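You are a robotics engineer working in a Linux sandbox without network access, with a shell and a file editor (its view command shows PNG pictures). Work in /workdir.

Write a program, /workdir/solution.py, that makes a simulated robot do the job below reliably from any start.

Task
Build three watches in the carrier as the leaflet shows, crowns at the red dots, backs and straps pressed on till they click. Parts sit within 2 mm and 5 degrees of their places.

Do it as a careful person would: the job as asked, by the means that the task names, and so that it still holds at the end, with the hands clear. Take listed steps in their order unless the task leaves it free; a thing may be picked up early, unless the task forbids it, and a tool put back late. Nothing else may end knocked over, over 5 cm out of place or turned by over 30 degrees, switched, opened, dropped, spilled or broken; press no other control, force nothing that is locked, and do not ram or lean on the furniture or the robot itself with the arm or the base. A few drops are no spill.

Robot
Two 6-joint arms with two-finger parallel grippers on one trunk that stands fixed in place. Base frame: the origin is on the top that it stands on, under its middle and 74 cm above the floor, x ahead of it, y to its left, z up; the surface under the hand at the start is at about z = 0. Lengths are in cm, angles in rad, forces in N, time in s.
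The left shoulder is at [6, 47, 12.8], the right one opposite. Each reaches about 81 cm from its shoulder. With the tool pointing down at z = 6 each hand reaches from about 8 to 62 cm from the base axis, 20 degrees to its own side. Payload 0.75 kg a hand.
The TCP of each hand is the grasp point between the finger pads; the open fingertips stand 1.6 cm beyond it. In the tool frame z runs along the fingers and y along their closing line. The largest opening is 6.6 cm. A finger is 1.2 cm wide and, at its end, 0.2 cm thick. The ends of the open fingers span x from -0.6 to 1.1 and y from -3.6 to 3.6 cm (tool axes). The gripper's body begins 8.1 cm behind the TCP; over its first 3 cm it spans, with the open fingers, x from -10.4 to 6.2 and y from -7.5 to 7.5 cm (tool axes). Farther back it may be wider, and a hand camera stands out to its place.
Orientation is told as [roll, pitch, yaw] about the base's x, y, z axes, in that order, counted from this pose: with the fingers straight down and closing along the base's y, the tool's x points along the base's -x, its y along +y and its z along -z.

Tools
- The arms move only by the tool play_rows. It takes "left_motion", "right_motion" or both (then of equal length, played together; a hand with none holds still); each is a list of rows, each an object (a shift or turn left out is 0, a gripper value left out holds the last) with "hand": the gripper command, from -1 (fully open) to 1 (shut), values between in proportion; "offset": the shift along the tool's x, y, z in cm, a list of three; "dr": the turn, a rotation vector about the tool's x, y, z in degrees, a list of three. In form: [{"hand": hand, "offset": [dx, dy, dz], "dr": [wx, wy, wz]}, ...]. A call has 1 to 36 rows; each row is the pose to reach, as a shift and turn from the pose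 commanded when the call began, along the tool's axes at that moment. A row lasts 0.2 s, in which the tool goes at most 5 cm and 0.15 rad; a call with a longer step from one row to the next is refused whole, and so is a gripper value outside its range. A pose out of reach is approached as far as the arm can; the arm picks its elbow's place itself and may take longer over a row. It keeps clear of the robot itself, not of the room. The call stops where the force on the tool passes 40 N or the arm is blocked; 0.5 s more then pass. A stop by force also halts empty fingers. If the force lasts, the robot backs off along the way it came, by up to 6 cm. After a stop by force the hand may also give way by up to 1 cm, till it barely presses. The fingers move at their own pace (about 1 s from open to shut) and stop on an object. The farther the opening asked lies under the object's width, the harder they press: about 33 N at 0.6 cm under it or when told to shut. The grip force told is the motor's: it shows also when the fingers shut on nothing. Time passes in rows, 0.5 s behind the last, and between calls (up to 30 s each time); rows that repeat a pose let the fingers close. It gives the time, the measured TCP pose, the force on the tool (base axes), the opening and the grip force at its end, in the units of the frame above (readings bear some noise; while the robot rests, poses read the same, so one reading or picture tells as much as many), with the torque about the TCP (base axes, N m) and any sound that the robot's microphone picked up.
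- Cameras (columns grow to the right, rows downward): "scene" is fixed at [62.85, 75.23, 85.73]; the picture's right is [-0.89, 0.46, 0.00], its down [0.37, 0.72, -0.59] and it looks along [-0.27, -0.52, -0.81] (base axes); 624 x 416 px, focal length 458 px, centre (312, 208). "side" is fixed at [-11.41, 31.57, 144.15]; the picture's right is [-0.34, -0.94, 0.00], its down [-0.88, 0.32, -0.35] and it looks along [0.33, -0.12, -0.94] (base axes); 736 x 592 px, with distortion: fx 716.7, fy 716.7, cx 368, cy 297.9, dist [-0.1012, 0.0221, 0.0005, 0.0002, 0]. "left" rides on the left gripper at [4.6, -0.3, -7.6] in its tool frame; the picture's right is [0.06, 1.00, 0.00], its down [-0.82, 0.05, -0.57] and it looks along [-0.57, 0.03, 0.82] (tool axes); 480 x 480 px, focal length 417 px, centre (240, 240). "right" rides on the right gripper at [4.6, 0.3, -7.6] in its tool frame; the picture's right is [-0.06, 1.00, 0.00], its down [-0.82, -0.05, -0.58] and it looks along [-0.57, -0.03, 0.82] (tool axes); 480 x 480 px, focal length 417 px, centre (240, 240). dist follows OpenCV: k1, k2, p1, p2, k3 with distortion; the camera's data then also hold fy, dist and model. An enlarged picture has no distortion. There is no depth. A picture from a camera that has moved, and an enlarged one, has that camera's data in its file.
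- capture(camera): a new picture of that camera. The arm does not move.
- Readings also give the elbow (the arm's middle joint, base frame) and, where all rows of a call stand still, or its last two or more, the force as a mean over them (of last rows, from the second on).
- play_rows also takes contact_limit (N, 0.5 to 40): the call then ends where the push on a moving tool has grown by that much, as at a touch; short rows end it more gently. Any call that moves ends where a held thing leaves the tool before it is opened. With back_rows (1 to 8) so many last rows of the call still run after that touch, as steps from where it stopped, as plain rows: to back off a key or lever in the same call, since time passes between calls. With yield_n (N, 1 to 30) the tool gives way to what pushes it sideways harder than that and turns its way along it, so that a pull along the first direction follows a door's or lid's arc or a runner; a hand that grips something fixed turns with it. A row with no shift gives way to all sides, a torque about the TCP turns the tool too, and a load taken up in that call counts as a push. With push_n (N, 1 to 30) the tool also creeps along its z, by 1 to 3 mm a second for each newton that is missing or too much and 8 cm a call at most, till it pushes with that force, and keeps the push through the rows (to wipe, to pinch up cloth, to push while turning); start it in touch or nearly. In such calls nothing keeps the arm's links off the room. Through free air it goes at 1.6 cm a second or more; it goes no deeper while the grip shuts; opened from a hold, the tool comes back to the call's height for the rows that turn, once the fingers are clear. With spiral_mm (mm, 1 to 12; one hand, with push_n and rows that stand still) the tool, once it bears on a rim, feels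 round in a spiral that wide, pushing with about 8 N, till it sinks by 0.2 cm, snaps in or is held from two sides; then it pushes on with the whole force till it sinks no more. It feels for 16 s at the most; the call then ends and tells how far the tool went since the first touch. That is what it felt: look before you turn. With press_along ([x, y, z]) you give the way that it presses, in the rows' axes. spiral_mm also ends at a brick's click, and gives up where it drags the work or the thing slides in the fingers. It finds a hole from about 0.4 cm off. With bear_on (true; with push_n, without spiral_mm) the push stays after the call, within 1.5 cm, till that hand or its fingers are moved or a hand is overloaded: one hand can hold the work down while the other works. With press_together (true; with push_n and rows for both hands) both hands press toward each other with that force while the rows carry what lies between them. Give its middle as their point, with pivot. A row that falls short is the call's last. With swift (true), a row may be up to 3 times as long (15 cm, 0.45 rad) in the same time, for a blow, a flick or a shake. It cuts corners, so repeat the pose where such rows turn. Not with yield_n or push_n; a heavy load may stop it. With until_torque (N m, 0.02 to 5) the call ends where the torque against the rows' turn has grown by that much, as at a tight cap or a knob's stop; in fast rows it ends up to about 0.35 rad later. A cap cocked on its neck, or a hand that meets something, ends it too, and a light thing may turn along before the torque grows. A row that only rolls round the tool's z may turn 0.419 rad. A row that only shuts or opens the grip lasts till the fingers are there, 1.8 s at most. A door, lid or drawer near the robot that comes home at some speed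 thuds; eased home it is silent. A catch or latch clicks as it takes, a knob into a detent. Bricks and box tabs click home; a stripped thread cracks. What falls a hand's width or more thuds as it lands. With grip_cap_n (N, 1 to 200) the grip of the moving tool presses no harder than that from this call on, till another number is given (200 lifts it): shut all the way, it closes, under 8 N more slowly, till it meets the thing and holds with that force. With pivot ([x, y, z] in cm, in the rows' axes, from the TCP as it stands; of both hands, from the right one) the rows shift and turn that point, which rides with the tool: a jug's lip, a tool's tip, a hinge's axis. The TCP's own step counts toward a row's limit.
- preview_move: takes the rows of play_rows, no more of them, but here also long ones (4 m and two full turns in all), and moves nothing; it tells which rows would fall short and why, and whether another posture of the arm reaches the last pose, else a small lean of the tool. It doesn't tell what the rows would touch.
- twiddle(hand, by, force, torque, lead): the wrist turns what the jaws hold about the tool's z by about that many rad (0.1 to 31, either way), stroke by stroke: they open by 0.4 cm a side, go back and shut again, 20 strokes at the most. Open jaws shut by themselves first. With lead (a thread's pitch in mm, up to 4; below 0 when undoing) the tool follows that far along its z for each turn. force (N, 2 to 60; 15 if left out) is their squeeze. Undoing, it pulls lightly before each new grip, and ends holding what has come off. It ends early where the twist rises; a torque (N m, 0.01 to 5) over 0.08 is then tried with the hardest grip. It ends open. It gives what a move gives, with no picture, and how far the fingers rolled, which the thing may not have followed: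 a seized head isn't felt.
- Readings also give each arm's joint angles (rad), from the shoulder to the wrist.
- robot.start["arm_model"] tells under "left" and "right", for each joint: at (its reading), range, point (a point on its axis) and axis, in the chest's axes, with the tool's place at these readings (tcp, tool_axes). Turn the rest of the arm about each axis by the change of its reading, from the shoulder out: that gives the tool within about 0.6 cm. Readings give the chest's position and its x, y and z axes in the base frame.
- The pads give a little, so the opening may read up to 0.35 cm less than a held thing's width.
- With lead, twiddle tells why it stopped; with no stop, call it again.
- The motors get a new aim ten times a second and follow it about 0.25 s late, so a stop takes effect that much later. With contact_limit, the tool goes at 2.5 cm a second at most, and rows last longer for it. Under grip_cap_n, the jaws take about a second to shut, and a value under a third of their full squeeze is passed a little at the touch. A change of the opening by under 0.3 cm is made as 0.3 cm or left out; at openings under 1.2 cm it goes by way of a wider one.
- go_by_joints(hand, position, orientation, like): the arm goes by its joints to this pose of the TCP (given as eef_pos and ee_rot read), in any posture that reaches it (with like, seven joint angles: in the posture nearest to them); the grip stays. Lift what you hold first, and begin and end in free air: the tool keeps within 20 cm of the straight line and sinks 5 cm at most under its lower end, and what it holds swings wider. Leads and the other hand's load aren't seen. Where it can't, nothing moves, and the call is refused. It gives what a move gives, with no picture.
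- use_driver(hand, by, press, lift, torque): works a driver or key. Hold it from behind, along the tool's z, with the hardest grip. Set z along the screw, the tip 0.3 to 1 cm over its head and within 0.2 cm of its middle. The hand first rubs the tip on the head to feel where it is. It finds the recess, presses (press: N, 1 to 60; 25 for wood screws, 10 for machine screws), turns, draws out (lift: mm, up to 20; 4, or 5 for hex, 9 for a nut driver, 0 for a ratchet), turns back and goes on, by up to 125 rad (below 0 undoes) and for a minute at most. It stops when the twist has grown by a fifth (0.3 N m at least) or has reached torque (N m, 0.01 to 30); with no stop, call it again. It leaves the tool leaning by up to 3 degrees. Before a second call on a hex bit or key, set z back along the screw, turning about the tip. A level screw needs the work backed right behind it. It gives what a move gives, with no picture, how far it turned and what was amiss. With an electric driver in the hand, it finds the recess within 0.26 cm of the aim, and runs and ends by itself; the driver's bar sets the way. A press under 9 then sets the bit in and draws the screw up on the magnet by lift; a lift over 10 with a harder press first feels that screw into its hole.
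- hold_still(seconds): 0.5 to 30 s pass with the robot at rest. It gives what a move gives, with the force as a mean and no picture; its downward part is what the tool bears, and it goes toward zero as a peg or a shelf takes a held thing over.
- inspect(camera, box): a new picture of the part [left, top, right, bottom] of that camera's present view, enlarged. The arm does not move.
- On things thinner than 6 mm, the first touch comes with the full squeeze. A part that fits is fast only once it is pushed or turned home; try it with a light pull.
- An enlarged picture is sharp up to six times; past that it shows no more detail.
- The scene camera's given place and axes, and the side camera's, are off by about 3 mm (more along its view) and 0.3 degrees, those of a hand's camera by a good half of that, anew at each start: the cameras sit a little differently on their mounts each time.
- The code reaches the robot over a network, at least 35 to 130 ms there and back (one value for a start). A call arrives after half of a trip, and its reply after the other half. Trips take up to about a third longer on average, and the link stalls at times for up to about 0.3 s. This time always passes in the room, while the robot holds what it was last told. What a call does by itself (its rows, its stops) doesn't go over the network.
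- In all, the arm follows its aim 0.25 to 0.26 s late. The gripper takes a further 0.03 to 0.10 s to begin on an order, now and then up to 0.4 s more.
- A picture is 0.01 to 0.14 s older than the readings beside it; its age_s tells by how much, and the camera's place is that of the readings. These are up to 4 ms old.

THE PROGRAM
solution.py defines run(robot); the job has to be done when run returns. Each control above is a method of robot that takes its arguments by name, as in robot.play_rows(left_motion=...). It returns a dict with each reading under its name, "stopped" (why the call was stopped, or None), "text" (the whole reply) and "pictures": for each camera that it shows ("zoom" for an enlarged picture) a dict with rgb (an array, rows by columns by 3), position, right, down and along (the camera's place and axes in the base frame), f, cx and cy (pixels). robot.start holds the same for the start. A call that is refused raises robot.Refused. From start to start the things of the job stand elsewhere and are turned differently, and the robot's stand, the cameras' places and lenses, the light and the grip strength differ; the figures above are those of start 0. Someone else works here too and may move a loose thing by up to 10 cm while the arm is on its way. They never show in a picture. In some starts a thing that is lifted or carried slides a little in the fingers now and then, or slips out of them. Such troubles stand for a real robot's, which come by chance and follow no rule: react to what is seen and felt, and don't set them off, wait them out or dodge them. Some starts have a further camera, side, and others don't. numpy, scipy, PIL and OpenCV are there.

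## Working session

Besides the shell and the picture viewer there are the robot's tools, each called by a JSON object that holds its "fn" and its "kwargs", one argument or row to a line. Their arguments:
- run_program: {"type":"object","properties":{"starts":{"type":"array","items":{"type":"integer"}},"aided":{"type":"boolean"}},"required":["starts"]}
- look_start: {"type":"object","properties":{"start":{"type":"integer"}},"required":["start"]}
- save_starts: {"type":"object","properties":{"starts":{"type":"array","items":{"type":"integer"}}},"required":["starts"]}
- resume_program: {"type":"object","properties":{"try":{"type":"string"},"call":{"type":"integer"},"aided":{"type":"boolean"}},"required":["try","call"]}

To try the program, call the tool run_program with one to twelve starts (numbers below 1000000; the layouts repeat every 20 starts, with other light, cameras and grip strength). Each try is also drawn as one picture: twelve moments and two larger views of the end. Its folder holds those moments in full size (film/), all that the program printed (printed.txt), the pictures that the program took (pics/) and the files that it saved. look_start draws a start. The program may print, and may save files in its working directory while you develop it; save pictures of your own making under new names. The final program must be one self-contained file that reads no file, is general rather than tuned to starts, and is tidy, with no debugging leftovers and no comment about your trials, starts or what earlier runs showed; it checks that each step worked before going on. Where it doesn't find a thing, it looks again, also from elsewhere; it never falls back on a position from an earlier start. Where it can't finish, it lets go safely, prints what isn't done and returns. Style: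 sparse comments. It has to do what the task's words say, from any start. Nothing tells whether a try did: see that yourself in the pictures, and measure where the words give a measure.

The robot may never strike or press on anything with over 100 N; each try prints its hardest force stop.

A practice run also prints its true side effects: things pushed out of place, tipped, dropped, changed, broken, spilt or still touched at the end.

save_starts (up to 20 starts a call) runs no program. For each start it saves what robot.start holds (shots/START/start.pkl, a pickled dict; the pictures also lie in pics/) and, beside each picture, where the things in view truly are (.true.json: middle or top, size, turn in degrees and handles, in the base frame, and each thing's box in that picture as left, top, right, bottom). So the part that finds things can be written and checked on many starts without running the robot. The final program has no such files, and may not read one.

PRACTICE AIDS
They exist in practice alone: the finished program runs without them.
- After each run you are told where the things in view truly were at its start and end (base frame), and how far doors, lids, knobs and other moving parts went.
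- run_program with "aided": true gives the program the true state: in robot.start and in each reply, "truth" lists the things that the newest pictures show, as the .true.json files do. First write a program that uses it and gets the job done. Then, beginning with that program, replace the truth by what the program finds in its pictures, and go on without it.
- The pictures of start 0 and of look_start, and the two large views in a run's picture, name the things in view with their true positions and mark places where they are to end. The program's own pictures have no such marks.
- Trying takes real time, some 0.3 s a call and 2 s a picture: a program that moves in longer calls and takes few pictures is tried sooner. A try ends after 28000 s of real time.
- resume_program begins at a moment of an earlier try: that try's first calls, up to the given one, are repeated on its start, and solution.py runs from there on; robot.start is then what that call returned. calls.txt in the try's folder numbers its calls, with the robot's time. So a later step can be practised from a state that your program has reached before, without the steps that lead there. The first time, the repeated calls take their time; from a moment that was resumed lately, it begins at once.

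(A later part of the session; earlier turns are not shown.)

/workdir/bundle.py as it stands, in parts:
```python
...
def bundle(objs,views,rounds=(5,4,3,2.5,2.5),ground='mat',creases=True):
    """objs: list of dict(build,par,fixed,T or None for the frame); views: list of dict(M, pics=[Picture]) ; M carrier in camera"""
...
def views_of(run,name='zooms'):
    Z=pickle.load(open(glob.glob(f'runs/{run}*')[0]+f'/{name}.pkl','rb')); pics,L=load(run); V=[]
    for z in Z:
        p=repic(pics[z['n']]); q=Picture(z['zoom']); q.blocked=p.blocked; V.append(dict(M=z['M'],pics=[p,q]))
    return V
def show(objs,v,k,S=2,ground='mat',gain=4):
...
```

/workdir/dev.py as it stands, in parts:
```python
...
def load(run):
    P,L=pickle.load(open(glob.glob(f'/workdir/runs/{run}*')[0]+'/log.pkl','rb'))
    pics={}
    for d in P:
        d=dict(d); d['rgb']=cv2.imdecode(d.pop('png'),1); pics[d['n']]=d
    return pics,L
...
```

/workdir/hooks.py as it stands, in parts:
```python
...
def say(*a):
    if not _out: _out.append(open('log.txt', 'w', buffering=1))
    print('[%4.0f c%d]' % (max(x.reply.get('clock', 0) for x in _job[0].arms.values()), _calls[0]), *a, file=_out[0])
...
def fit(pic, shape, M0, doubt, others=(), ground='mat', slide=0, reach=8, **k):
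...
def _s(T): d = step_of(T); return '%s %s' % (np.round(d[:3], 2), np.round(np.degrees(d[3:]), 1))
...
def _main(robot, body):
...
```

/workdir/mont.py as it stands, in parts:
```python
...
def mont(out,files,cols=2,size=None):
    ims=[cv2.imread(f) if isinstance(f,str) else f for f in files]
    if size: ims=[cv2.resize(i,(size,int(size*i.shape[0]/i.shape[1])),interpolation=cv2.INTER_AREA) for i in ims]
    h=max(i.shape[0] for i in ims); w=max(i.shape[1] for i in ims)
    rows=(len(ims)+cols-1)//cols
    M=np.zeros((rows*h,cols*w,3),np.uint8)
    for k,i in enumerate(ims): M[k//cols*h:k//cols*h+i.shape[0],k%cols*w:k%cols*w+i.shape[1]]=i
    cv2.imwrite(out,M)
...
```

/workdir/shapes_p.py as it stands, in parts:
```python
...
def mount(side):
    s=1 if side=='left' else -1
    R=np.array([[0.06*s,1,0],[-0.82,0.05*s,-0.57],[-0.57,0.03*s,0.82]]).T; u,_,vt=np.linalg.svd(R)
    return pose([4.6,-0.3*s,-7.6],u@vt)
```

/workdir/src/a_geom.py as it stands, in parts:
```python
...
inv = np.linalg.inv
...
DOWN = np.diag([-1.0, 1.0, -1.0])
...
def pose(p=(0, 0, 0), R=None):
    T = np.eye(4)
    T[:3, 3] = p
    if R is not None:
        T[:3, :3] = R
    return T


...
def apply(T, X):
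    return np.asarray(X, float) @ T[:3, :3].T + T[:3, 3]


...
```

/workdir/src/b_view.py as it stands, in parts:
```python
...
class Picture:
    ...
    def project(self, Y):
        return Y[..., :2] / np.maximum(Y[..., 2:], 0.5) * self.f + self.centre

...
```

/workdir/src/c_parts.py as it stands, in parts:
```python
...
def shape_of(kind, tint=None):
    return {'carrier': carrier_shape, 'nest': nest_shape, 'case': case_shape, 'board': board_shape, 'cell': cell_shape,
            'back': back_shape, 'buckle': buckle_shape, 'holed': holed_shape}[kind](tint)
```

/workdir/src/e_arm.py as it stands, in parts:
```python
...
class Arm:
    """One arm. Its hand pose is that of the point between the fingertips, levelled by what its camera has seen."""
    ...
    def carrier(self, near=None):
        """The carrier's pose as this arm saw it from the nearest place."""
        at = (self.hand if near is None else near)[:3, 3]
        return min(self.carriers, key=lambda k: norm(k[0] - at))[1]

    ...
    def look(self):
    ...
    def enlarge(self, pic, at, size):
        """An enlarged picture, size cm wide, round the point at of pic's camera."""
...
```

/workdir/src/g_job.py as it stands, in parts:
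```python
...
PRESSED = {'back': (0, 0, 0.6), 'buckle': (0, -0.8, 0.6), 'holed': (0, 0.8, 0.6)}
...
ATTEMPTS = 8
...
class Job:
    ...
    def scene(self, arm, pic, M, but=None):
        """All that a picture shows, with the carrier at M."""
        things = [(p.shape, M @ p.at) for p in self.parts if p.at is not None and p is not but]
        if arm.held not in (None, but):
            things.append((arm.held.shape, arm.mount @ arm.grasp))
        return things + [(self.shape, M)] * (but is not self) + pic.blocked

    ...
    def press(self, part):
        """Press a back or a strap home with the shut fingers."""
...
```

```bash
cd /workdir && cat hooks.py body_main.py mk.sh lg.sh t8.py bundle.py survey.py dev.py ov.py zv.py
```

```text
# ================= development hooks
import pickle, time, sys, traceback
np.set_printoptions(suppress=True, linewidth=200)
_T0 = time.time(); _fit = fit; _fits = []; _n = [0]; _job = [None]; _LOG = []
_out = []; _calls = [0]
def say(*a):
    if not _out: _out.append(open('log.txt', 'w', buffering=1))
    print('[%4.0f c%d]' % (max(x.reply.get('clock', 0) for x in _job[0].arms.values()), _calls[0]), *a, file=_out[0])
def _name(shape):
    j = _job[0]
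    if shape is j.shape: return 'carrier'
    return next((p.name for p in j.parts if p.shape is shape), '?')
def fit(pic, shape, M0, doubt, others=(), ground='mat', slide=0, reach=8, **k):
    f = _fit(pic, shape, M0, doubt, others, ground, slide, reach, **k)
    if sys._getframe(1).f_code.co_name not in ('attempt',) and hasattr(pic, 'eye') and _job[0].shape is not None:
        d = step_of(inv(M0) @ f.M)
        if VERBOSE: say('    fit p%d %s share %.2f n %d err %.2f moved' % (pic.n, _name(shape), f.share, f.count, f.error), np.round(d[:3], 2), np.round(np.degrees(d[3:]), 1))
        pic.fits = [g for g in getattr(pic, 'fits', []) if g[0] is not shape] + [(shape, f)]
        _LOG.append(dict(n=pic.n, name=_name(shape), M0=M0, M=f.M, doubt=doubt, ground=ground, slide=slide, reach=reach, share=f.share, tint=next((p.tint for p in _job[0].parts if p.shape is shape), None),
                         others=[(_name(s), next((p.tint for p in _job[0].parts if p.shape is s), None), M) for s, M in others], opening=pic.opening))
        im = pic.rgb[..., ::-1].astype(np.uint8).copy()
        for _, g in pic.fits:
            if hasattr(g, 'marks'):
                for uv, ok in zip(pic.project(apply(g.M, g.marks.X)), g.good):
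                    cv2.circle(im, tuple(int(v) for v in np.round(uv * 8)), 6, (0, 255, 0) if ok else (0, 0, 255), -1, cv2.LINE_AA, 3)
        cv2.imwrite('o%03d.jpg' % pic.n, im[::-1, ::-1], [cv2.IMWRITE_JPEG_QUALITY, 92])
    return f
_look = Arm.look; _PICS = []
def _look2(self):
    pic = _look(self); _n[0] += 1; pic.n = _n[0]; pic.opening = self.opening
    _PICS.append(dict(n=pic.n, side=self.side, png=cv2.imencode('.png', pic.rgb.astype(np.uint8))[1], f=pic.f, centre=pic.centre, size=pic.size, told=pic.told, eye=pic.eye, mount=self.mount, opening=self.opening))
    return pic
Arm.look = _look2
_enlarge = Arm.enlarge
def _enlarge2(self, pic, at, size):
    z = _enlarge(self, pic, at, size); _n[0] += 1; z.n = _n[0]; z.opening = self.opening
    _PICS.append(dict(n=z.n, side=self.side, png=cv2.imencode('.png', z.rgb.astype(np.uint8))[1], f=z.f, centre=z.centre, size=z.size, told=z.told, eye=z.eye, mount=self.mount, opening=self.opening))
    return z
Arm.enlarge = _enlarge2
_near = Job.near_seat
def _near2(self, part):
    r = _near(self, part)
    if sys._getframe(1).f_code.co_name == 'inspect': say(' seen p%d' % _n[0], _s(inv(part.seat) @ part.at), r)
    return r
Job.near_seat = _near2
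def _trace(cls, name, show):
    old = getattr(cls, name)
    def new(self, *a, **k):
        try:
            r = old(self, *a, **k)
        except Trouble as e:
            say('  !', name, e); raise
        show(self, r, *a, **k); return r
    setattr(cls, name, new)
def _p(T): return np.round(np.r_[T[:3, 3], np.degrees(yaw_of(T) if T[2, 2] > 0 else heading_of(T))], 2)
def _s(T): d = step_of(T); return '%s %s' % (np.round(d[:3], 2), np.round(np.degrees(d[3:]), 1))
def _servo(self, r, arm, observe, goal, *a, **k):
    g = arm.grasp if arm.held else np.eye(4); m = apart(goal() @ g, arm.hand @ g); say('  servo', r, 'p%d' % _n[0], np.round(m[:3], 2), np.round(np.degrees(m[3:]), 1), 'r %.0f' % arm.span(arm.hand))
_trace(Job, 'servo', _servo)
_trace(Job, 'find', lambda s, r, part: say('FOUND', part.label, _p(r), 'p%d' % _n[0]))
_trace(Job, 'pick', lambda s, r, arm, part, grip, T: say(' picked', part.label, arm.side, 'heading %.0f lean %.0f' % (np.degrees(heading_of(grip)), np.degrees(np.arccos(-grip[2, 2]))), 'opening', arm.opening, arm.reply[arm.side + '_grip_force'], _s(arm.grasp @ grip)))
_trace(Job, 'put', lambda s, r, arm, spot: say(' put', 'seat' if spot is None else spot[:2, 3]))
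_trace(Job, 'install', lambda s, r, part: say('INSTALL', part.label, part.done, 'real %.0f' % (time.time() - _T0)))
_trace(Job, 'press', lambda s, r, part: say(' pressed', part.label, r))
_trace(Job, 'find_carrier', lambda s, r: say('carrier', _p(s.carrier), [p.label for p in s.parts[:3]]))
_send = Arm.send
def _send2(self, steps, opening=None, **o):
    r = _send(self, steps, opening, **o)
    if r['stopped'] or 'heard' in r['text']: say('   EVENT', (r['stopped'] or '')[:90], [l for l in r['text'].split('\n') if 'heard' in l])
    if opening is not None and len(steps) == 2: say('   fingers %.2f ->' % opening, self.opening, r[self.side + '_grip_force'], _p(self.hand))
    if sys._getframe(2).f_code.co_name == 'press': say('   press', r[self.side + '_contact_force'], _p(self.hand))
    return r
Arm.send = _send2
class _Robot:
    def __init__(self, r):
        self.r = r; self.start = r.start; self.Refused = r.Refused
        if RESUME: _calls[0] = RESUME[0]
        if not all(s in r.start.get('pictures', {}) for s in ('left', 'right')):
            self.start = dict(r.start); self.start.update(self.hold_still(seconds=1.0))
            self.start['pictures'] = {s: self.capture(camera=s)['pictures'][s] for s in ('left', 'right')}
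            self.start['arm_model'] = r.start['arm_model']
    def __getattr__(self, name):
        def call(**k):
            reply = getattr(self.r, name)(**k); _calls[0] += 1; return reply
        return call
_guesses = Job.guesses
def _guesses2(self, part):
    n = len(self.shots)
    for g in _guesses(self, part):
        say('  guess', _p(g)); yield g
_shoot = Job.shoot; _sweep = [0]
def _shoot2(self, *a, **k):
    _sweep[0] += 1
    if _sweep[0] > SHOTS: raise SystemError('too many views')
    return _shoot(self, *a, **k)
Job.shoot = _shoot2; Job.guesses = _guesses2; SHOTS = 50
_STATES = {}
def _save(job):
    _STATES[_calls[0]] = pickle.dumps(dict(
        parts=[(p.name, p.lane, p.tint, p.at, p.last, p.done) for p in job.parts], carrier=job.carrier, tints=job.tints,
        arms={s: {k: getattr(a, k) for k in ('levels', 'carriers', 'mounts', 'trim', 'sent', 'parked', 'mount', 'socket')} for s, a in job.arms.items()}))
    pickle.dump(_STATES, open('state.pkl', 'wb'))
def _restore(job, data):
    d = pickle.loads(data); job.carrier = d['carrier']; job.prepare(d['tints'])
    for p, (name, lane, tint, at, last, done) in zip(job.parts, d['parts']): p.at, p.last, p.done = at, last, done
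    for s, a in job.arms.items(): a.__dict__.update(d['arms'][s])
_install = Job.install
def _install2(self, part):
    _save(self); _install(self, part); _save(self)
Job.install = _install2
def _main(robot, body):
    job = _job[0] = Job(_Robot(robot))
    try:
        if RESUME and RESUME[1]:
            import base64; _restore(job, base64.b64decode(RESUME[1])); job.find_carrier = lambda: None
        body(job)
    except BaseException:
        say(traceback.format_exc()); print(traceback.format_exc()[-400:])
    finally:
        pickle.dump((_PICS, _LOG), open('log.pkl', 'wb'))
        print('real', time.time() - _T0)
VERBOSE=True; ATTEMPTS=2; SHOTS=25
def body(job):
    job.find_carrier()
    for part in job.parts:
        if part.lane==0 and not part.done:
            job.install(part)
            if not part.done: break
def run(robot): _main(robot, body)
# sh mk.sh [RUN CALL]
cd /workdir
python - "$@" <<'P' > resume.py
import sys,glob,pickle,base64,os
if len(sys.argv)<3: print('RESUME=None')
else:
    f=glob.glob('runs/%s*'%sys.argv[1])[0]+'/state.pkl'; n=int(sys.argv[2])
    print('RESUME=(%d,%r)'%(n,base64.b64encode(pickle.load(open(f,'rb'))[n]) if os.path.exists(f) else None))
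P
cat src/*.py resume.py hooks.py survey.py body.py > solution.py; python -c "import solution"
for r in "$@"; do echo == $r; grep -v 'fit p' runs/$r*/log.txt | cut -c1-200; done
from bundle import *
V=views_of('028_start25')
def car(p): return shape_of('carrier',('black','white','pink'))
def cas(p): return shape_of('case','white')
def brd(p): return shape_of('board')
def cell(p):
    top=rect(-p.a,p.a,-p.b,p.b)
    s=Shape().prism(top,0.03,p.z,'mirror',False).label(top,p.z,'foil')
    s.label(rect(-p.ta,p.ta,p.t0,p.t1),.4,'tape')
    return s
objs=[dict(build=car,par={},fixed=[],T=np.eye(4),free=False),dict(build=cas,par={},fixed=[],T=pose((-.012,-.04,.04))),dict(build=brd,par={},fixed=[],T=pose((.01,-.03,.36))),
 dict(build=cell,par=dict(a=1.04,b=1.25,ta=.973,t0=.797,t1=1.2,z=.36),fixed=[],T=pose((-.014,-.476,.587),turn([-.08,-.01,0])))]
bundle(objs,V,(4,3,2.5,2.5),creases=False)
S=400; xs=(np.arange(int(2.4*S))+.5)/S-1.2; ys=.4-(np.arange(int(1.2*S))+.5)/S
g=np.stack(np.meshgrid(xs,ys),-1); X=np.concatenate([g,np.full(g.shape[:2]+(1,),.4)],-1)
R=[v['pics'][1].sample(v['pics'][1].project(apply(v['M']@objs[3]['T'],X)),0.3) for v in V]
im=np.mean(R,0); 
for y0,y1 in((-.1,-.0),(-.45,-.36)):
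    pr=im[int((.4-y1)*S):int((.4-y0)*S)].mean((0,2)); pr=cv2.GaussianBlur(pr[None],(0,0),3)[0]
    print([(round(xs[i],3),int(pr[i])) for i in range(1,len(pr)-1) if pr[i]<pr[i-1] and pr[i]<=pr[i+1] and abs(xs[i])<.9 and pr[i]<165])
im=np.clip((im-60)*1.6,0,255).astype(np.uint8)[...,::-1].copy()
for k in range(-12,13):
    x=int((k/10+1.2)*S); cv2.line(im,(x,0),(x,12 if k%5 else 1120),(0,0,255),1)
for k in range(-14,15):
    y=int((.4-k/10)*S); cv2.line(im,(0,y),(12 if k%5 else 960,y),(0,0,255),1)
cv2.imwrite('v/a.png',im)
from dev import *
from types import SimpleNamespace as NS
def bundle(objs,views,rounds=(5,4,3,2.5,2.5),ground='mat',creases=True):
    """objs: list of dict(build,par,fixed,T or None for the frame); views: list of dict(M, pics=[Picture]) ; M carrier in camera"""
    for o in objs:
        o['keys']=[k for k in o['par'] if k not in o['fixed']]; o.setdefault('x0',dict(o['par']))
    off=0
    for o in objs:
        o['o']=off; off+=len(o['keys'])+(6 if o.get('free',True) else 0)
    N=off+6*len(views)
    for it,reach in enumerate(rounds):
        shapes=[o['build'](NS(**o['par'])) for o in objs]; data=[]
        for vi,v in enumerate(views):
            for pic in v['pics']:
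                for oi,o in enumerate(objs):
                    sc=[(s,v['M']@x['T']) for s,x in zip(shapes,objs)]; sc=[sc[oi]]+sc[:oi]+sc[oi+1:]+pic.blocked
                    m=Marks(pic,sc,ground,creases=creases and it>0 and pic.f>600)
                    if len(m.X)<3: continue
                    f,st=m.seek(pic,sc[0][1],reach); k=st>2.5
                    data.append((vi,pic,oi,m.edge[k],m.t[k],m.across[k],f[k]))
        for sub in range(2):
            Es=[o['build'](NS(**o['par'])).lines() for o in objs]
            dE=[[(o['build'](NS(**{**o['par'],k:o['par'][k]+1e-4})).lines()-E)/1e-4 for k in o['keys']] for o,E in zip(objs,Es)]
            H=np.eye(N)*1e-3; g=np.zeros(N); res={}
            for vi,pic,oi,e,t,ac,f in data:
                o=objs[oi]; M=views[vi]['M']; pt=lambda E:E[e,0]+t[:,None]*(E[e,1]-E[e,0])
                X=pt(Es[oi]); r=((f-pic.project(apply(M@o['T'],X)))*ac).sum(1); Jo=jacobian(pic,M@o['T'],X,ac)
                J=np.zeros((len(r),N)); n=len(o['keys'])
                J[:,off+6*vi:off+6*vi+6]=jacobian(pic,M,apply(o['T'],X),ac)
                if o.get('free',True): J[:,o['o']+n:o['o']+n+6]=Jo
                for j in range(n): J[:,o['o']+j]=(Jo[:,:3]*pt(dE[oi][j])).sum(1)
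                w=1/(1+(r/(0.3*reach))**2)**2; H+=J.T@(J*w[:,None]); g+=J.T@(w*r); res.setdefault((oi,pic.f>600),[]).extend(r)
            for o in objs:
                for j,k in enumerate(o['keys']): H[o['o']+j,o['o']+j]+=100; g[o['o']+j]+=100*(o['x0'][k]-o['par'][k])
            d=np.linalg.solve(H,g)
            for o in objs:
                for j,k in enumerate(o['keys']): o['par'][k]+=d[o['o']+j]
                if o.get('free',True): o['T']=o['T']@step_pose(d[o['o']+len(o['keys']):][:6])
            for vi,v in enumerate(views): v['M']=v['M']@step_pose(d[off+6*vi:][:6])
    sd=np.sqrt(np.diag(inv(H)))
    print({k:(round(float(np.median(np.abs(r))),2),round(float(np.mean(np.abs(r)<1.5)),2)) for k,r in res.items()})
    for o in objs:
        print(o['build'].__name__,np.round(o['T'][:3,3],3),np.round(deg(turn_of(o['T'])),2),' '.join(f"{k}={o['par'][k]:.3f}"+('?' if sd[o['o']+j]>0.01 else '') for j,k in enumerate(o['keys'])))
def views_of(run,name='zooms'):
    Z=pickle.load(open(glob.glob(f'runs/{run}*')[0]+f'/{name}.pkl','rb')); pics,L=load(run); V=[]
    for z in Z:
        p=repic(pics[z['n']]); q=Picture(z['zoom']); q.blocked=p.blocked; V.append(dict(M=z['M'],pics=[p,q]))
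    return V
def show(objs,v,k,S=2,ground='mat',gain=4):
    pic=v['pics'][k]; im=overlay(pic,[],S,1.3); shapes=[o['build'](NS(**o['par'])) for o in objs]
    for oi in range(len(objs)):
        sc=[(s,v['M']@x['T']) for s,x in zip(shapes,objs)]; sc=[sc[oi]]+sc[:oi]+sc[oi+1:]+pic.blocked
        m=Marks(pic,sc,ground,creases=k>0)
        if len(m.X)<3: continue
        f,st=m.seek(pic,sc[0][1],3)
        for a,b,s in zip(pic.project(apply(sc[0][1],m.X)),f,st):
            A=tuple(int(x) for x in np.round(((a+.5)*S-.5)*8)); B=tuple(int(x) for x in np.round(((a+(b-a)*gain+.5)*S-.5)*8))
            cv2.line(im,A,B,(255,0,0) if s<2 else (0,255,0) if norm(a-b)<1 else (0,0,255),1,cv2.LINE_AA,3)
    return im[::-1,::-1]
def carrier(p):
    s=Shape().prism(rect(-p.px,p.px,p.py0,p.py1),p.P-p.th,p.P,'plate')
    for x,tint in zip(LANES,('black','white','pink')):
        s.prism(rect(x-p.a,x+p.a,-p.b,p.b),p.nb,0,'gold')
        s.label(rect(x-p.la,x+p.la,-p.lb,p.lb),0,tint).label(disc(x+p.dx,0,p.dr),p.P,'dot')
        for y in (p.r0,p.r1,p.r2,p.r3): s.prism(rect(x-p.ra,x+p.ra,y-p.rb,y+p.rb),p.P,p.rh,'gold')
        for k in CORNERS:
            s.loft([raised(rect(p.si+c,p.so,p.s0,p.s1)*k+[x,0],z) for c,z in((0,0),(0,p.hc),(p.c,p.h))],'gold')
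            s.loft([raised(rect(p.e0,p.e1,p.ei+c,p.eo)*k+[x,0],z) for c,z in((0,0),(0,p.hc),(p.c,p.h))],'gold')
        s.label(rect(x-p.ta,x+p.ta,p.t0,p.t1),p.P,tint)
    return s
Pcarrier=dict(px=12.53,py0=-12.6,py1=14.7,P=-.356,th=1.02,a=2.295,b=3.55,nb=-.36,la=1.405,lb=1.205,dx=2.895,dr=.322,r0=5.53,r1=11.73,r2=-4.93,r3=-8.03,ra=.795,rb=.3,rh=.627,
  si=2.0,so=2.305,s0=1.1,s1=1.9,e0=1.2,e1=1.9,ei=3.2,eo=3.505,hc=.25,h=.36,c=.08,ta=1.41,t0=12.98,t1=14.6)
def case(p,tint='white'):
    def wall(inset,z): return raised(rounded(p.a-inset,p.b-inset,p.r-inset),z)
    s=Shape().ring([wall(0,p.z0),wall(0,p.z1),wall(p.c0,p.H),wall(p.c1,p.H),wall(p.w,p.z2),wall(p.w,p.z0)],tint)
    s.prism(rounded(1.85,2.2,.7),.22,.295,tint,False)
    for k in CORNERS: s.prism(rect(p.l0,p.l1,2.15,p.L)*k,p.lz,p.lh,tint)
    for k in CORNERS[:2]: s.prism(rect(-1.15,1.15,2.2,p.F)*k,.16,p.fz,tint)
    s.loft([np.c_[np.full(12,x),disc(0,.635,.3)] for x in (1.93,2.17)],'other',False)
    return s.prism(np.array([[-1.7,p.k0],[p.k1,2.05],[-1.55,1.9]]),.29,p.kh,'gold')
Pcase=dict(a=1.95,b=2.3,r=.8,z0=.21,z1=.99,c0=.04,H=1.05,c1=.21,w=.315,z2=.9,l0=1.135,l1=1.488,L=3.15,lz=.14,lh=.95,F=3.1,fz=.325,k0=1.206,k1=-.856,kh=.745)
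def board(p):
    def wall(inset,z): return raised(rounded(p.fa-inset,p.fb-inset,max(p.r-inset,.02),2,(0,p.fy)),z)
    a,b,c,k=p.a,p.b,p.c,p.k
    s=Shape().prism(np.array([[a,c-b],[a,b-c],[a-c,b],[k-a,b],[-a,b-k],[-a,c-b],[c-a,-b],[a-c,-b]]),0,.1,'pcb')
    s.ring([wall(0,.1),wall(0,p.h0),wall(p.c0,p.h),wall(p.c1,p.h),wall(p.w,p.h1),wall(p.w,.1)],'black')
    s.prism(rect(-1.15,1.15,-1.7,1.0),.1,p.fl,'black',False)
    for i in range(6): s.label(rect(p.g0,p.g1,p.gy-p.gb,p.gy+p.gb)+[0,p.gp*i],.1,'gold')
    s.label(disc(p.hx,p.hy,p.hr),.1,'gold')
    return s.prism(rect(p.x0,p.x1,p.y0,p.y1),.1,p.ch,'steel')
Pboard=dict(fa=1.29,fb=1.5,r=.25,fy=-.349,a=1.588,b=1.93,c=.298,k=.797,h0=.38,c0=.03,h=.42,c1=.088,w=.19,h1=.3,fl=.12,g0=1.37,g1=1.54,gy=-.91,gb=.11,gp=.39,hx=1.24,hy=1.47,hr=.18,x0=-.586,x1=.997,y0=1.236,y1=1.785,ch=.3)
if __name__=='__main__':
    V=views_of('026_start31')
    objs=[dict(build=carrier,par=dict(Pcarrier),fixed=['th'],T=np.eye(4),free=False),dict(build=case,par=dict(Pcase),fixed=['H'],T=pose((0,0,0))),
          dict(build=board,par=dict(Pboard),fixed=['a','b','c','k','fy','y0'],T=pose((0,0,.33)))]
    bundle(objs,V,(6,5,4,3)); bundle(objs,V,(4,3,2.5,2.5))
    pickle.dump(([(o['par'],o['T']) for o in objs],[v['M'] for v in V]),open('b1.pkl','wb'))
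    mont('v/a.png',[show(objs,V[0],0),show(objs,V[1],1)],2)
def survey(job, at, name, heights=(6,), headings=(0,60,-60,120,-120,180), R=110):
    out=[]
    for arm in job.arms.values():
        for h in headings:
            for height in heights:
                c=apply(arm.carrier(),at)
                hand=flat(c[0],c[1],c[2]+height,np.radians(h))@upright(-0.55*height,0,0)
                if job.strain(arm,hand,0)>1.5: continue
                try:
                    job.go(arm,hand,OPEN)
                    pic=job.sight(arm,True)
                except Trouble as e:
                    say(e); continue
                uv=pic.project(apply(pic.M,at)); uv=np.clip(np.round(uv),R,480-R)
                z=arm.robot.inspect(camera=arm.side,box=[int(uv[0]-R),int(uv[1]-R),int(uv[0]+R),int(uv[1]+R)])['pictures']['zoom']
                out.append(dict(n=pic.n,M=pic.M,zoom=z,side=arm.side))
                pickle.dump(out,open(name+'.pkl','wb'))
import pickle,glob,sys,time
for f in sorted(glob.glob('/workdir/src/*.py')): exec(compile(open(f).read(),f,'exec'))
from dbg import overlay
from mont import mont
rad=np.radians; deg=np.degrees
np.set_printoptions(suppress=True,linewidth=200)
def start(i): return pickle.load(open(f'/workdir/shots/{i}/start.pkl','rb'))
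def repic(d):
    p=Picture.__new__(Picture); p.__dict__.update(d); p.rgb=p.rgb.astype(np.float32); p.cache={}; p.blocked=[(finger_shape(d["opening"],8),d["mount"])]; return p
def survey(n):
    return [(s,repic(d)) for s,d in pickle.load(open(glob.glob(f'/workdir/runs/0[12][90]_start{n}/log.pkl')[0],'rb'))]
SURV=[20,21,23,27,29,31,33,38]
def load(run):
    P,L=pickle.load(open(glob.glob(f'/workdir/runs/{run}*')[0]+'/log.pkl','rb'))
    pics={}
    for d in P:
        d=dict(d); d['rgb']=cv2.imdecode(d.pop('png'),1); pics[d['n']]=d
    return pics,L
def shp(name,tint,opening=None):
    return shape_of('carrier',TINTS) if name=='carrier' else finger_shape(opening,8) if name=='?' else shape_of(name,tint)
def refit(pics,e,**k):
    p=repic(pics[e['n']]); a=dict(M0=e['M0'],doubt=e['doubt'],ground=e['ground'],slide=e['slide'],reach=e['reach'],others=[(shp(n,t,e['opening']),M) for n,t,M in e['others']]); a.update(k)
    return p,fit(p,shp(e['name'],e['tint']),**a)
def crop(p,fs,c,R=100,S=3,gain=1.4):
    im=overlay(p,fs,S,gain); return cv2.getRectSubPix(im,(2*R*S,2*R*S),(float(c[0])*S,float(c[1])*S))[::-1,::-1].copy()
def last(L,n,name): return [e for e in L if e['n']==n and e['name']==name][-1]
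import sys,glob,cv2
from mont import mont
d=glob.glob(f'runs/{sys.argv[1]}*')[0]
ims=[]
for a in sys.argv[2:]:
    im=cv2.imread(f'{d}/o{int(a):03d}.jpg')
    if im is None:
        import pickle; P=pickle.load(open(d+'/log.pkl','rb'))[0]; im=cv2.imdecode(P[int(a)-1]['png'],1)[::-1,::-1,::-1].copy()
    cv2.putText(im,a,(5,20),0,.7,(0,255,255),2); ims.append(im)
mont('v/a.png',ims,min(len(ims),3 if len(ims) not in(4,7,8) else 4))
from dev import *
Z=pickle.load(open(glob.glob(f'runs/{sys.argv[1]}*')[0]+'/zooms.pkl','rb'))
ims=[(255*(Picture(z['zoom']).rgb/255)**0.8)[::-1,::-1,::-1].astype(np.uint8) for z in Z]
print(len(ims)); mont('v/a.png',ims[:6],3,480)
```

```bash
cd /workdir && cat > t11.py <<'E'
from bundle import *
V=views_of('034_start25')
def car(p): return shape_of('carrier',('black','white','pink'))
def cas(p): return shape_of('case','white')
def bck(p): return shape_of('back','white')
def buc(p): return shape_of('buckle','white')
def hol(p): return shape_of('holed','white')
objs=[dict(build=car,par={},fixed=[],T=np.eye(4),free=False),dict(build=cas,par={},fixed=[],T=pose((0,0,.035))),dict(build=bck,par={},fixed=[],T=pose((0,0,.815))),
 dict(build=buc,par={},fixed=[],T=pose((0,-2.3,.36))),dict(build=hol,par={},fixed=[],T=pose((0,2.3,.4)))]
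bundle(objs,V,(6,5,4,3,2.5,2.5),creases=False)
mont('v/a.png',[show(objs,V[k],1,S=1,gain=1) for k in range(min(6,len(V)))],3)
E
python t11.py; sh lg.sh 033 | tail -40
```

```text
{(0, False): (0.27, 0.94), (1, False): (0.26, 0.92), (2, False): (0.26, 1.0), (3, False): (0.23, 0.95), (4, False): (0.18, 0.96), (0, True): (0.25, 0.97), (1, True): (0.19, 0.95), (2, True): (0.32, 0.99), (3, True): (0.27, 1.0), (4, True): (0.16, 1.0)}
car [0. 0. 0.] [0. 0. 0.] 
cas [ 0.014 -0.006  0.023] [0.01 0.13 0.18] 
bck [ 0.014 -0.002  0.838] [-0.15 -0.23 -0.19] 
buc [ 0.032 -2.473  0.302] [-0.65 -0.77 -0.57] 
hol [0.025 2.299 0.464] [-0.73 -0.31 -0.45] 
[ 253 c174]    fingers 3.20 -> 3.24 0.1 [ 33.22 -22.67   4.42  11.12]
[ 257 c178]   servo True p4 [ 0.13 -0.03 -0.01] [ 0.2 -0.  -0.3] r 36
[ 259 c180]   servo True p5 [ 0.06 -0.06 -0.04] [-0.1  0.1  0. ] r 36
[ 261 c181]    fingers 0.00 -> 2.14 8.9 [ 33.01 -22.51   1.13  11.7 ]
[ 262 c182]  picked buckle strap of the white watch right heading 90 lean 0 opening 2.14 8.0 [ 0.04  0.   -0.04] [-0.  -0.1 -0. ]
[ 268 c186]   servo True p7 [ 0.03 -0.01  0.06] [-0.  -0.2 -0.1] r 50
[ 270 c188]   servo True p8 [-0.01 -0.04  0.05] [ 0.1  0.  -0.1] r 50
[ 272 c189]    fingers 2.94 -> 2.93 0.1 [25.2  -0.7   2.22 -0.13]
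[ 275 c192]  seen p9 [ 0.04 -0.01  0.03] [ 0.9  0.1 -0.6] True
[ 275 c192]  put seat
[ 280 c196]   servo True p11 [-0.01 -0.06  0.11] [-0.1 -0.   0.1] r 51
[ 283 c198]    press [1.2, 7.2, 15.8] [27.39 -0.68  2.33 -0.12]
[ 285 c199]    EVENT  ['heard: snap']
[ 285 c199]    press [1.4, 3.6, 17.2] [27.44 -0.73  2.3  -0.01]
[ 286 c200]    press [-4.1, -9.1, -2.7] [27.47 -0.69  2.5  -0.12]
[ 290 c203]  seen p12 [ 0.    0.05 -0.01] [ 1.5  0.1 -0.7] True
[ 290 c203]  pressed buckle strap of the white watch True
[ 290 c203] INSTALL buckle strap of the white watch True real 40
[ 290 c203]   guess [ 28.3  -28.4    0.71 -78.44]
[ 294 c205] FOUND holed strap of the white watch [ 28.   -28.32   0.98 -78.59] p13
[ 299 c208]    fingers 3.20 -> 3.22 0.1 [ 29.77 -28.01   4.23  11.4 ]
[ 301 c210]   servo True p15 [ 0.06 -0.05 -0.04] [ 0.3 -0.1  0.3] r 31
[ 302 c212]   servo True p16 [ 0.03 -0.14  0.07] [-0.3  0.1  0.2] r 30
[ 304 c213]    fingers 0.00 -> 2.14 8.9 [ 29.87 -27.91   1.25  11.98]
[ 306 c214]  picked holed strap of the white watch right heading 90 lean 6 opening 2.14 8.5 [ 0.01 -0.    0.07] [-0.  -0.1 -0. ]
[ 326 c230]   servo False p21 [ 0.09 -0.    0.11] [-0.1  0.2  0.4] r 55
[ 328 c232]   servo True p22 [0.02 0.   0.1 ] [ 0.2  0.  -0.1] r 55
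[ 330 c233]    fingers 2.94 -> 2.93 0.0 [34.78 -0.59  2.31 -1.37]
[ 333 c236]  seen p23 [ 0.01 -0.05  0.12] [-0.8 -0.  -0.5] True
[ 333 c236]  put seat
[ 338 c240]   servo True p25 [0.03 0.05 0.17] [ 0.1 -0.6 -0.2] r 54
[ 341 c242]    press [0.0, -1.5, 8.1] [33.78 -0.54  2.5  -1.07]
[ 342 c243]    press [5.3, 8.2, 15.7] [33.81 -0.61  2.43 -1.08]
[ 344 c244]    press [6.1, 10.0, 21.3] [33.78 -0.66  2.34 -1.18]
[ 345 c245]    press [2.3, 0.7, 21.8] [33.78 -0.66  2.35 -1.18]
[ 347 c246]    press [11.0, 17.9, 33.1] [33.78 -0.68  2.34 -1.46]
[ 348 c247]    press [-4.6, -8.3, -3.0] [33.84 -0.54  2.62 -1.16]
[ 352 c250]  seen p26 [ 0.02 -0.08  0.17] [-1.   0.  -0.5] True
[ 352 c250]  pressed holed strap of the white watch False
[ 352 c250] INSTALL holed strap of the white watch False real 89
```

```bash
cd /workdir && cat truth.py; python - <<'E'
import json,glob
f=sorted(glob.glob('shots/5/pics/*.true.json'))
print(f)
d=json.load(open(f[0]))
for t in (d if isinstance(d,list) else d.get('things',d)): print(t)
E
ls runs/034_start25 runs/034_start25/*/ | head -80
```

```text
import json,glob
def truth(i):
    d={}
    for f in glob.glob(f'shots/{i}/pics/*.true.json'):
        for t in json.load(open(f))['things']:
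            d[(t['name'],tuple(t.get('centre',t.get('top'))))]=t
    return sorted(d.values(),key=lambda t:t['name'])
if __name__=='__main__':
    import pickle
    for i in range(20):
        s=pickle.load(open(f'shots/{i}/start.pkl','rb'))
        print(i,s['left_eef_pos'],s['right_eef_pos'],s['chest position'],s['pictures']['scene']['position'],s['pictures']['side']['position'])
        o=[]
        for t in truth(i):
            n=''.join(w[0] for w in t['name'].split())
            if n in('bwc','wwc','pwc','fmb','swc','pbc','pbs','phs') or 'carr' in t['name']:
                o.append(f"{n}{t['centre'][0]:.0f},{t['centre'][1]:.0f}/{t['yaw']:.0f}")
        print('   ',' '.join(o))
    print({t['name']:(t['size'],t['foot_top_z']) for i in range(20) for t in truth(i)})
['shots/5/pics/000_left.true.json', 'shots/5/pics/000_right.true.json', 'shots/5/pics/000_scene.true.json', 'shots/5/pics/000_side.true.json']
{'name': 'black watch case', 'centre': [30.9, 50.4, 0.5], 'size': [4.2, 6.3, 1.0], 'yaw': 108.0, 'tilt': 0, 'foot_top_z': [0.0, 1.1]}
{'name': 'framed main board', 'centre': [41.9, 35.4, 1.5], 'size': [3.2, 3.9, 0.4], 'yaw': -82.0, 'tilt': 0, 'foot_top_z': [1.3, 1.7], 'box': [318, 134, 357, 176]}
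{'name': 'silver watch cell', 'centre': [34.4, 34.3, 1.5], 'size': [2.1, 2.5, 0.4], 'yaw': -82.0, 'tilt': 0, 'foot_top_z': [1.3, 1.7], 'box': [331, 49, 362, 84]}
{'name': 'white watch case', 'centre': [26.1, 21.3, 0.5], 'size': [4.2, 6.3, 1.0], 'yaw': 179.0, 'tilt': 0, 'foot_top_z': [0.0, 1.1]}
{'name': 'framed main board', 'centre': [42.9, 27.9, 1.5], 'size': [3.2, 3.9, 0.4], 'yaw': -82.0, 'tilt': 0, 'foot_top_z': [1.3, 1.7], 'box': [235, 137, 271, 178]}
{'name': 'silver watch cell', 'centre': [35.4, 26.9, 1.5], 'size': [2.1, 2.5, 0.4], 'yaw': -82.0, 'tilt': 0, 'foot_top_z': [1.3, 1.7], 'box': [238, 52, 265, 87]}
{'name': 'pink watch case', 'centre': [21.3, 33.3, 0.5], 'size': [4.2, 6.3, 1.0], 'yaw': -114.0, 'tilt': 0, 'foot_top_z': [0.0, 1.1]}
{'name': 'framed main board', 'centre': [44.0, 20.5, 1.5], 'size': [3.2, 3.9, 0.4], 'yaw': -82.0, 'tilt': 0, 'foot_top_z': [1.3, 1.7], 'box': [151, 139, 190, 180]}
{'name': 'silver watch cell', 'centre': [36.4, 19.5, 1.5], 'size': [2.1, 2.5, 0.4], 'yaw': -82.0, 'tilt': 0, 'foot_top_z': [1.3, 1.7], 'box': [143, 56, 174, 90]}
{'name': 'black back cover', 'centre': [23.1, -43.4, 1.6], 'size': [3.8, 4.5, 0.6], 'yaw': -78.0, 'tilt': 0, 'foot_top_z': [1.3, 1.9]}
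{'name': 'black buckle strap', 'centre': [35.0, -40.3, 1.4], 'size': [2.7, 9.1, 0.8], 'yaw': -78.0, 'tilt': 0, 'foot_top_z': [1.0, 1.8]}
{'name': 'black holed strap', 'centre': [37.2, -44.5, 1.3], 'size': [2.2, 11.9, 0.6], 'yaw': -78.0, 'tilt': 0, 'foot_top_z': [1.0, 1.6]}
{'name': 'white back cover', 'centre': [20.0, -28.7, 1.6], 'size': [3.8, 4.5, 0.6], 'yaw': -78.0, 'tilt': 0, 'foot_top_z': [1.3, 1.9]}
{'name': 'white buckle strap', 'centre': [31.2, -22.3, 1.4], 'size': [2.7, 9.1, 0.8], 'yaw': -78.0, 'tilt': 0, 'foot_top_z': [1.0, 1.8]}
{'name': 'white holed strap', 'centre': [33.4, -26.5, 1.3], 'size': [2.2, 11.9, 0.6], 'yaw': -78.0, 'tilt': 0, 'foot_top_z': [1.0, 1.6]}
{'name': 'pink back cover', 'centre': [21.6, -36.1, 1.6], 'size': [3.8, 4.5, 0.6], 'yaw': -78.0, 'tilt': 0, 'foot_top_z': [1.3, 1.9]}
runs/034_start25:
calls.txt
film
film.png
log.pkl
log.txt
o001.jpg
o002.jpg
o003.jpg
o004.jpg
o005.jpg
o006.jpg
o007.jpg
o008.jpg
pics
printed.txt
solution.py
zooms.pkl

runs/034_start25/film/:
00_237s.png
01_251s.png
02_266s.png
03_281s.png
04_297s.png
05_314s.png
06_314s.png
07_331s.png
08_350s.png
09_369s.png
10_391s.png
11_405s.png

runs/034_start25/pics/:
292_right.json
292_right.png
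294_left.json
294_left.png
295_right.json
295_right.png
298_left.json
298_left.png
299_zoom.json
299_zoom.png
301_left.json
301_left.png
303_zoom.json
303_zoom.png
305_left.json
305_left.png
306_zoom.json
306_zoom.png
308_left.json
308_left.png
309_zoom.json
309_zoom.png
314_right.json
314_right.png
315_zoom.json
315_zoom.png
317_right.json
317_right.png
318_zoom.json
318_zoom.png
320_right.json
320_right.png
321_zoom.json
321_zoom.png
323_right.json
323_right.png
324_zoom.json
324_zoom.png
```

View /workdir/v/a.png

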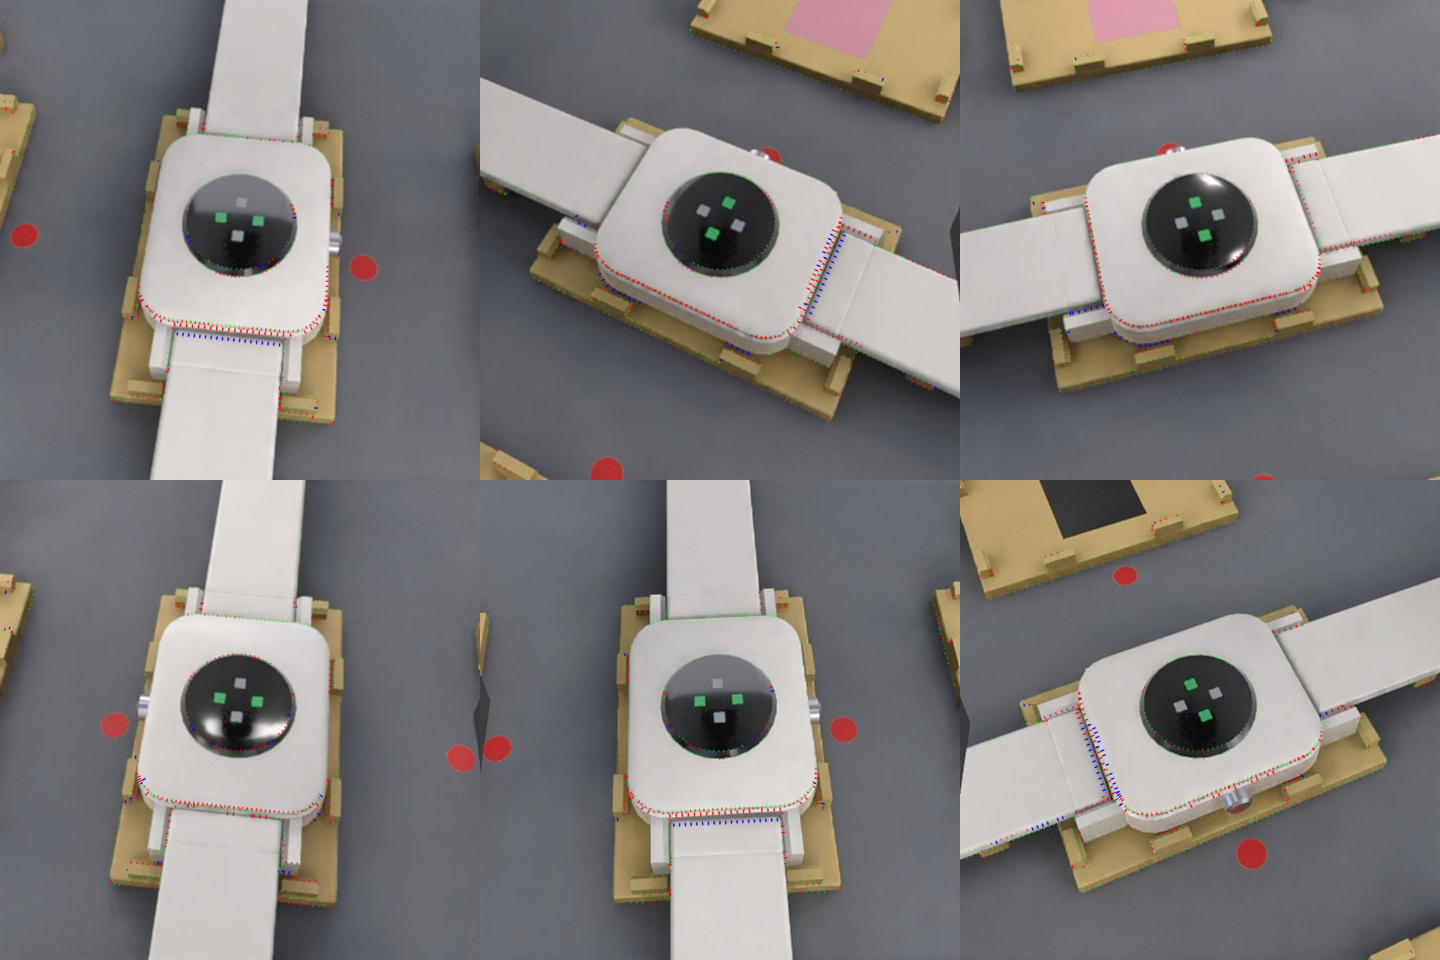

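```bash
cd /workdir && cat > t12.py <<'E'
from bundle import *
V=views_of('034_start25')
print(len(V))
ims=[]
for k in (1,2,5,4):
    v=V[k]; p=v['pics'][1]
    for y in (-2.7,2.7):
        c=p.project(apply(v['M'],[0,y,.8]))
        im=cv2.getRectSubPix(p.rgb,(160,160),(float(c[0]),float(c[1])))
        im=cv2.resize(im,(480,480),interpolation=cv2.INTER_CUBIC)
        im=np.clip((im-60)*1.5,0,255).astype(np.uint8)[::-1,::-1,::-1].copy()
        cv2.putText(im,'%d %s'%(k,'buckle' if y<0 else 'holed'),(5,20),0,.7,(0,255,255),2)
        ims.append(im)
mont('v/a.png',ims,4)
E
python t12.py
```

```text
8
```

View /workdir/v/a.png

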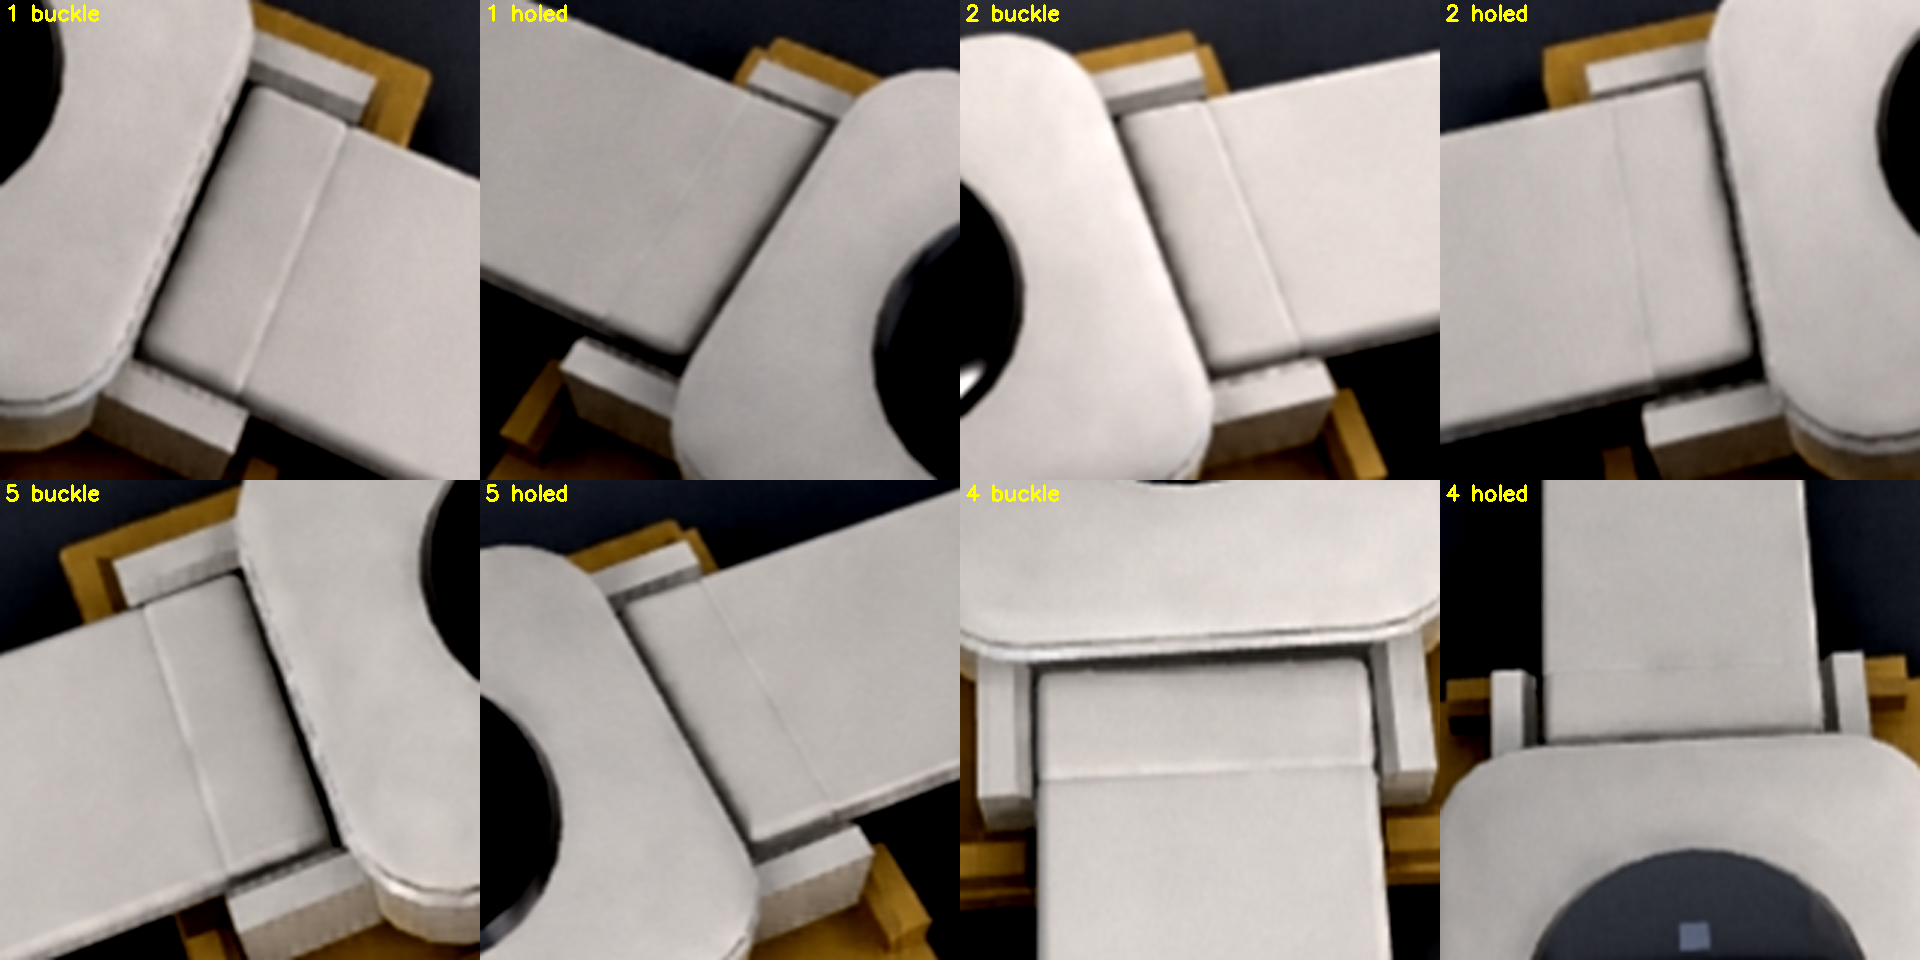

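```bash
cd /workdir && cat > body.py <<'E'
VERBOSE=True; ATTEMPTS=2; SHOTS=25
def body(job):
    part=[p for p in job.parts if p.lane==0 and p.name=='holed'][0]
    global _send3
    old=Arm.play
    def play(self,aims,*a,**k):
        r=old(self,aims,*a,**k)
        if sys._getframe(1).f_code.co_name=='press':
            pic=self.look(); pic.M=inv(pic.eye)@self.carrier()
            f=fit(pic, job.shape, pic.M, [1, 1, 1, 0.03, 0.03, 0.03], job.scene(self, pic, pic.M, job), slide=8, reach=5.5)
            z=self.enlarge(pic,apply(f.M@part.seat,(0,.4,.6)),4.0)
            say('    tip in seat',_s(inv(f.M@part.seat)@self.mount@pose(R=DOWN)),'p%d'%z.n)
        return r
    Arm.play=play
    PRESSED['holed']=(0,.8,.6)
    if job.press(part): return
    PRESSED['holed']=(0,.4,.6); part.kind.turns=np.radians([0,180])
    job.press(part)
def run(robot): _main(robot, body)
E
sh mk.sh 033 250
```

```text
(no output)
```

{"fn": "resume_program", "kwargs": {
  "try": "033_start25",
  "call": 250,
  "aided": true
}}

```text
start 25: the program ran to its end; ended at 402 s after 54 calls; force stops 1, the hardest at 40 N; side effects: none; picture: runs/035_start25/film.png
truly, at the start (base frame, cm): black watch case middle [30.9, 50.4, 0.5], turned 108.0 degrees; framed main board middle [41.9, 35.4, 1.5], turned -82.0 degrees; silver watch cell middle [34.4, 34.3, 1.5], turned -82.0 degrees; white watch case middle [26.1, 21.3, 0.5], turned 179.0 degrees; framed main board middle [42.9, 27.9, 1.5], turned -82.0 degrees; silver watch cell middle [35.4, 26.9, 1.5], turned -82.0 degrees; pink watch case middle [21.3, 33.3, 0.5], turned -114.0 degrees; framed main board middle [44.0, 20.5, 1.5], turned -82.0 degrees; silver watch cell middle [36.4, 19.5, 1.5], turned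 -82.0 degrees; black back cover middle [23.1, -43.4, 1.6], turned -78.0 degrees; black buckle strap middle [35.0, -40.3, 1.4], turned -78.0 degrees; black holed strap middle [37.2, -44.5, 1.3], turned -78.0 degrees; white back cover middle [20.0, -28.7, 1.6], turned -78.0 degrees; white buckle strap middle [31.2, -22.3, 1.4], turned -78.0 degrees; white holed strap middle [33.4, -26.5, 1.3], turned -78.0 degrees; pink back cover middle [21.6, -36.1, 1.6], turned -78.0 degrees
truly, at the end (base frame, cm): black watch case middle [30.9, 50.4, 0.5], turned 108.0 degrees; framed main board middle [41.9, 35.4, 1.5], turned -82.0 degrees; silver watch cell middle [34.4, 34.3, 1.5], turned -82.0 degrees; white watch case middle [29.9, -0.1, 2.1], turned -93.0 degrees; silver watch cell middle [35.4, 26.9, 1.5], turned -82.0 degrees; pink watch case middle [21.3, 33.3, 0.5], turned -114.0 degrees; framed main board middle [44.0, 20.5, 1.5], turned -82.0 degrees; black back cover middle [23.1, -43.4, 1.6], turned -78.0 degrees; black buckle strap middle [35.0, -40.3, 1.4], turned -78.0 degrees; black holed strap middle [37.2, -44.5, 1.3], turned -78.0 degrees; white back cover middle [29.9, 0.0, 2.7], turned -93.0 degrees; white buckle strap middle [23.0, 0.4, 2.4], turned -94.0 degrees; white holed strap middle [38.2, -0.2, 2.1], turned -91.0 degrees; pink back cover middle [21.6, -36.1, 1.6], turned -78.0 degrees; pink buckle strap middle [33.1, -31.3, 1.4], turned -78.0 degrees; pink holed strap middle [35.3, -35.5, 1.3], turned -78.0 degrees
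real 46.66569495201111
```

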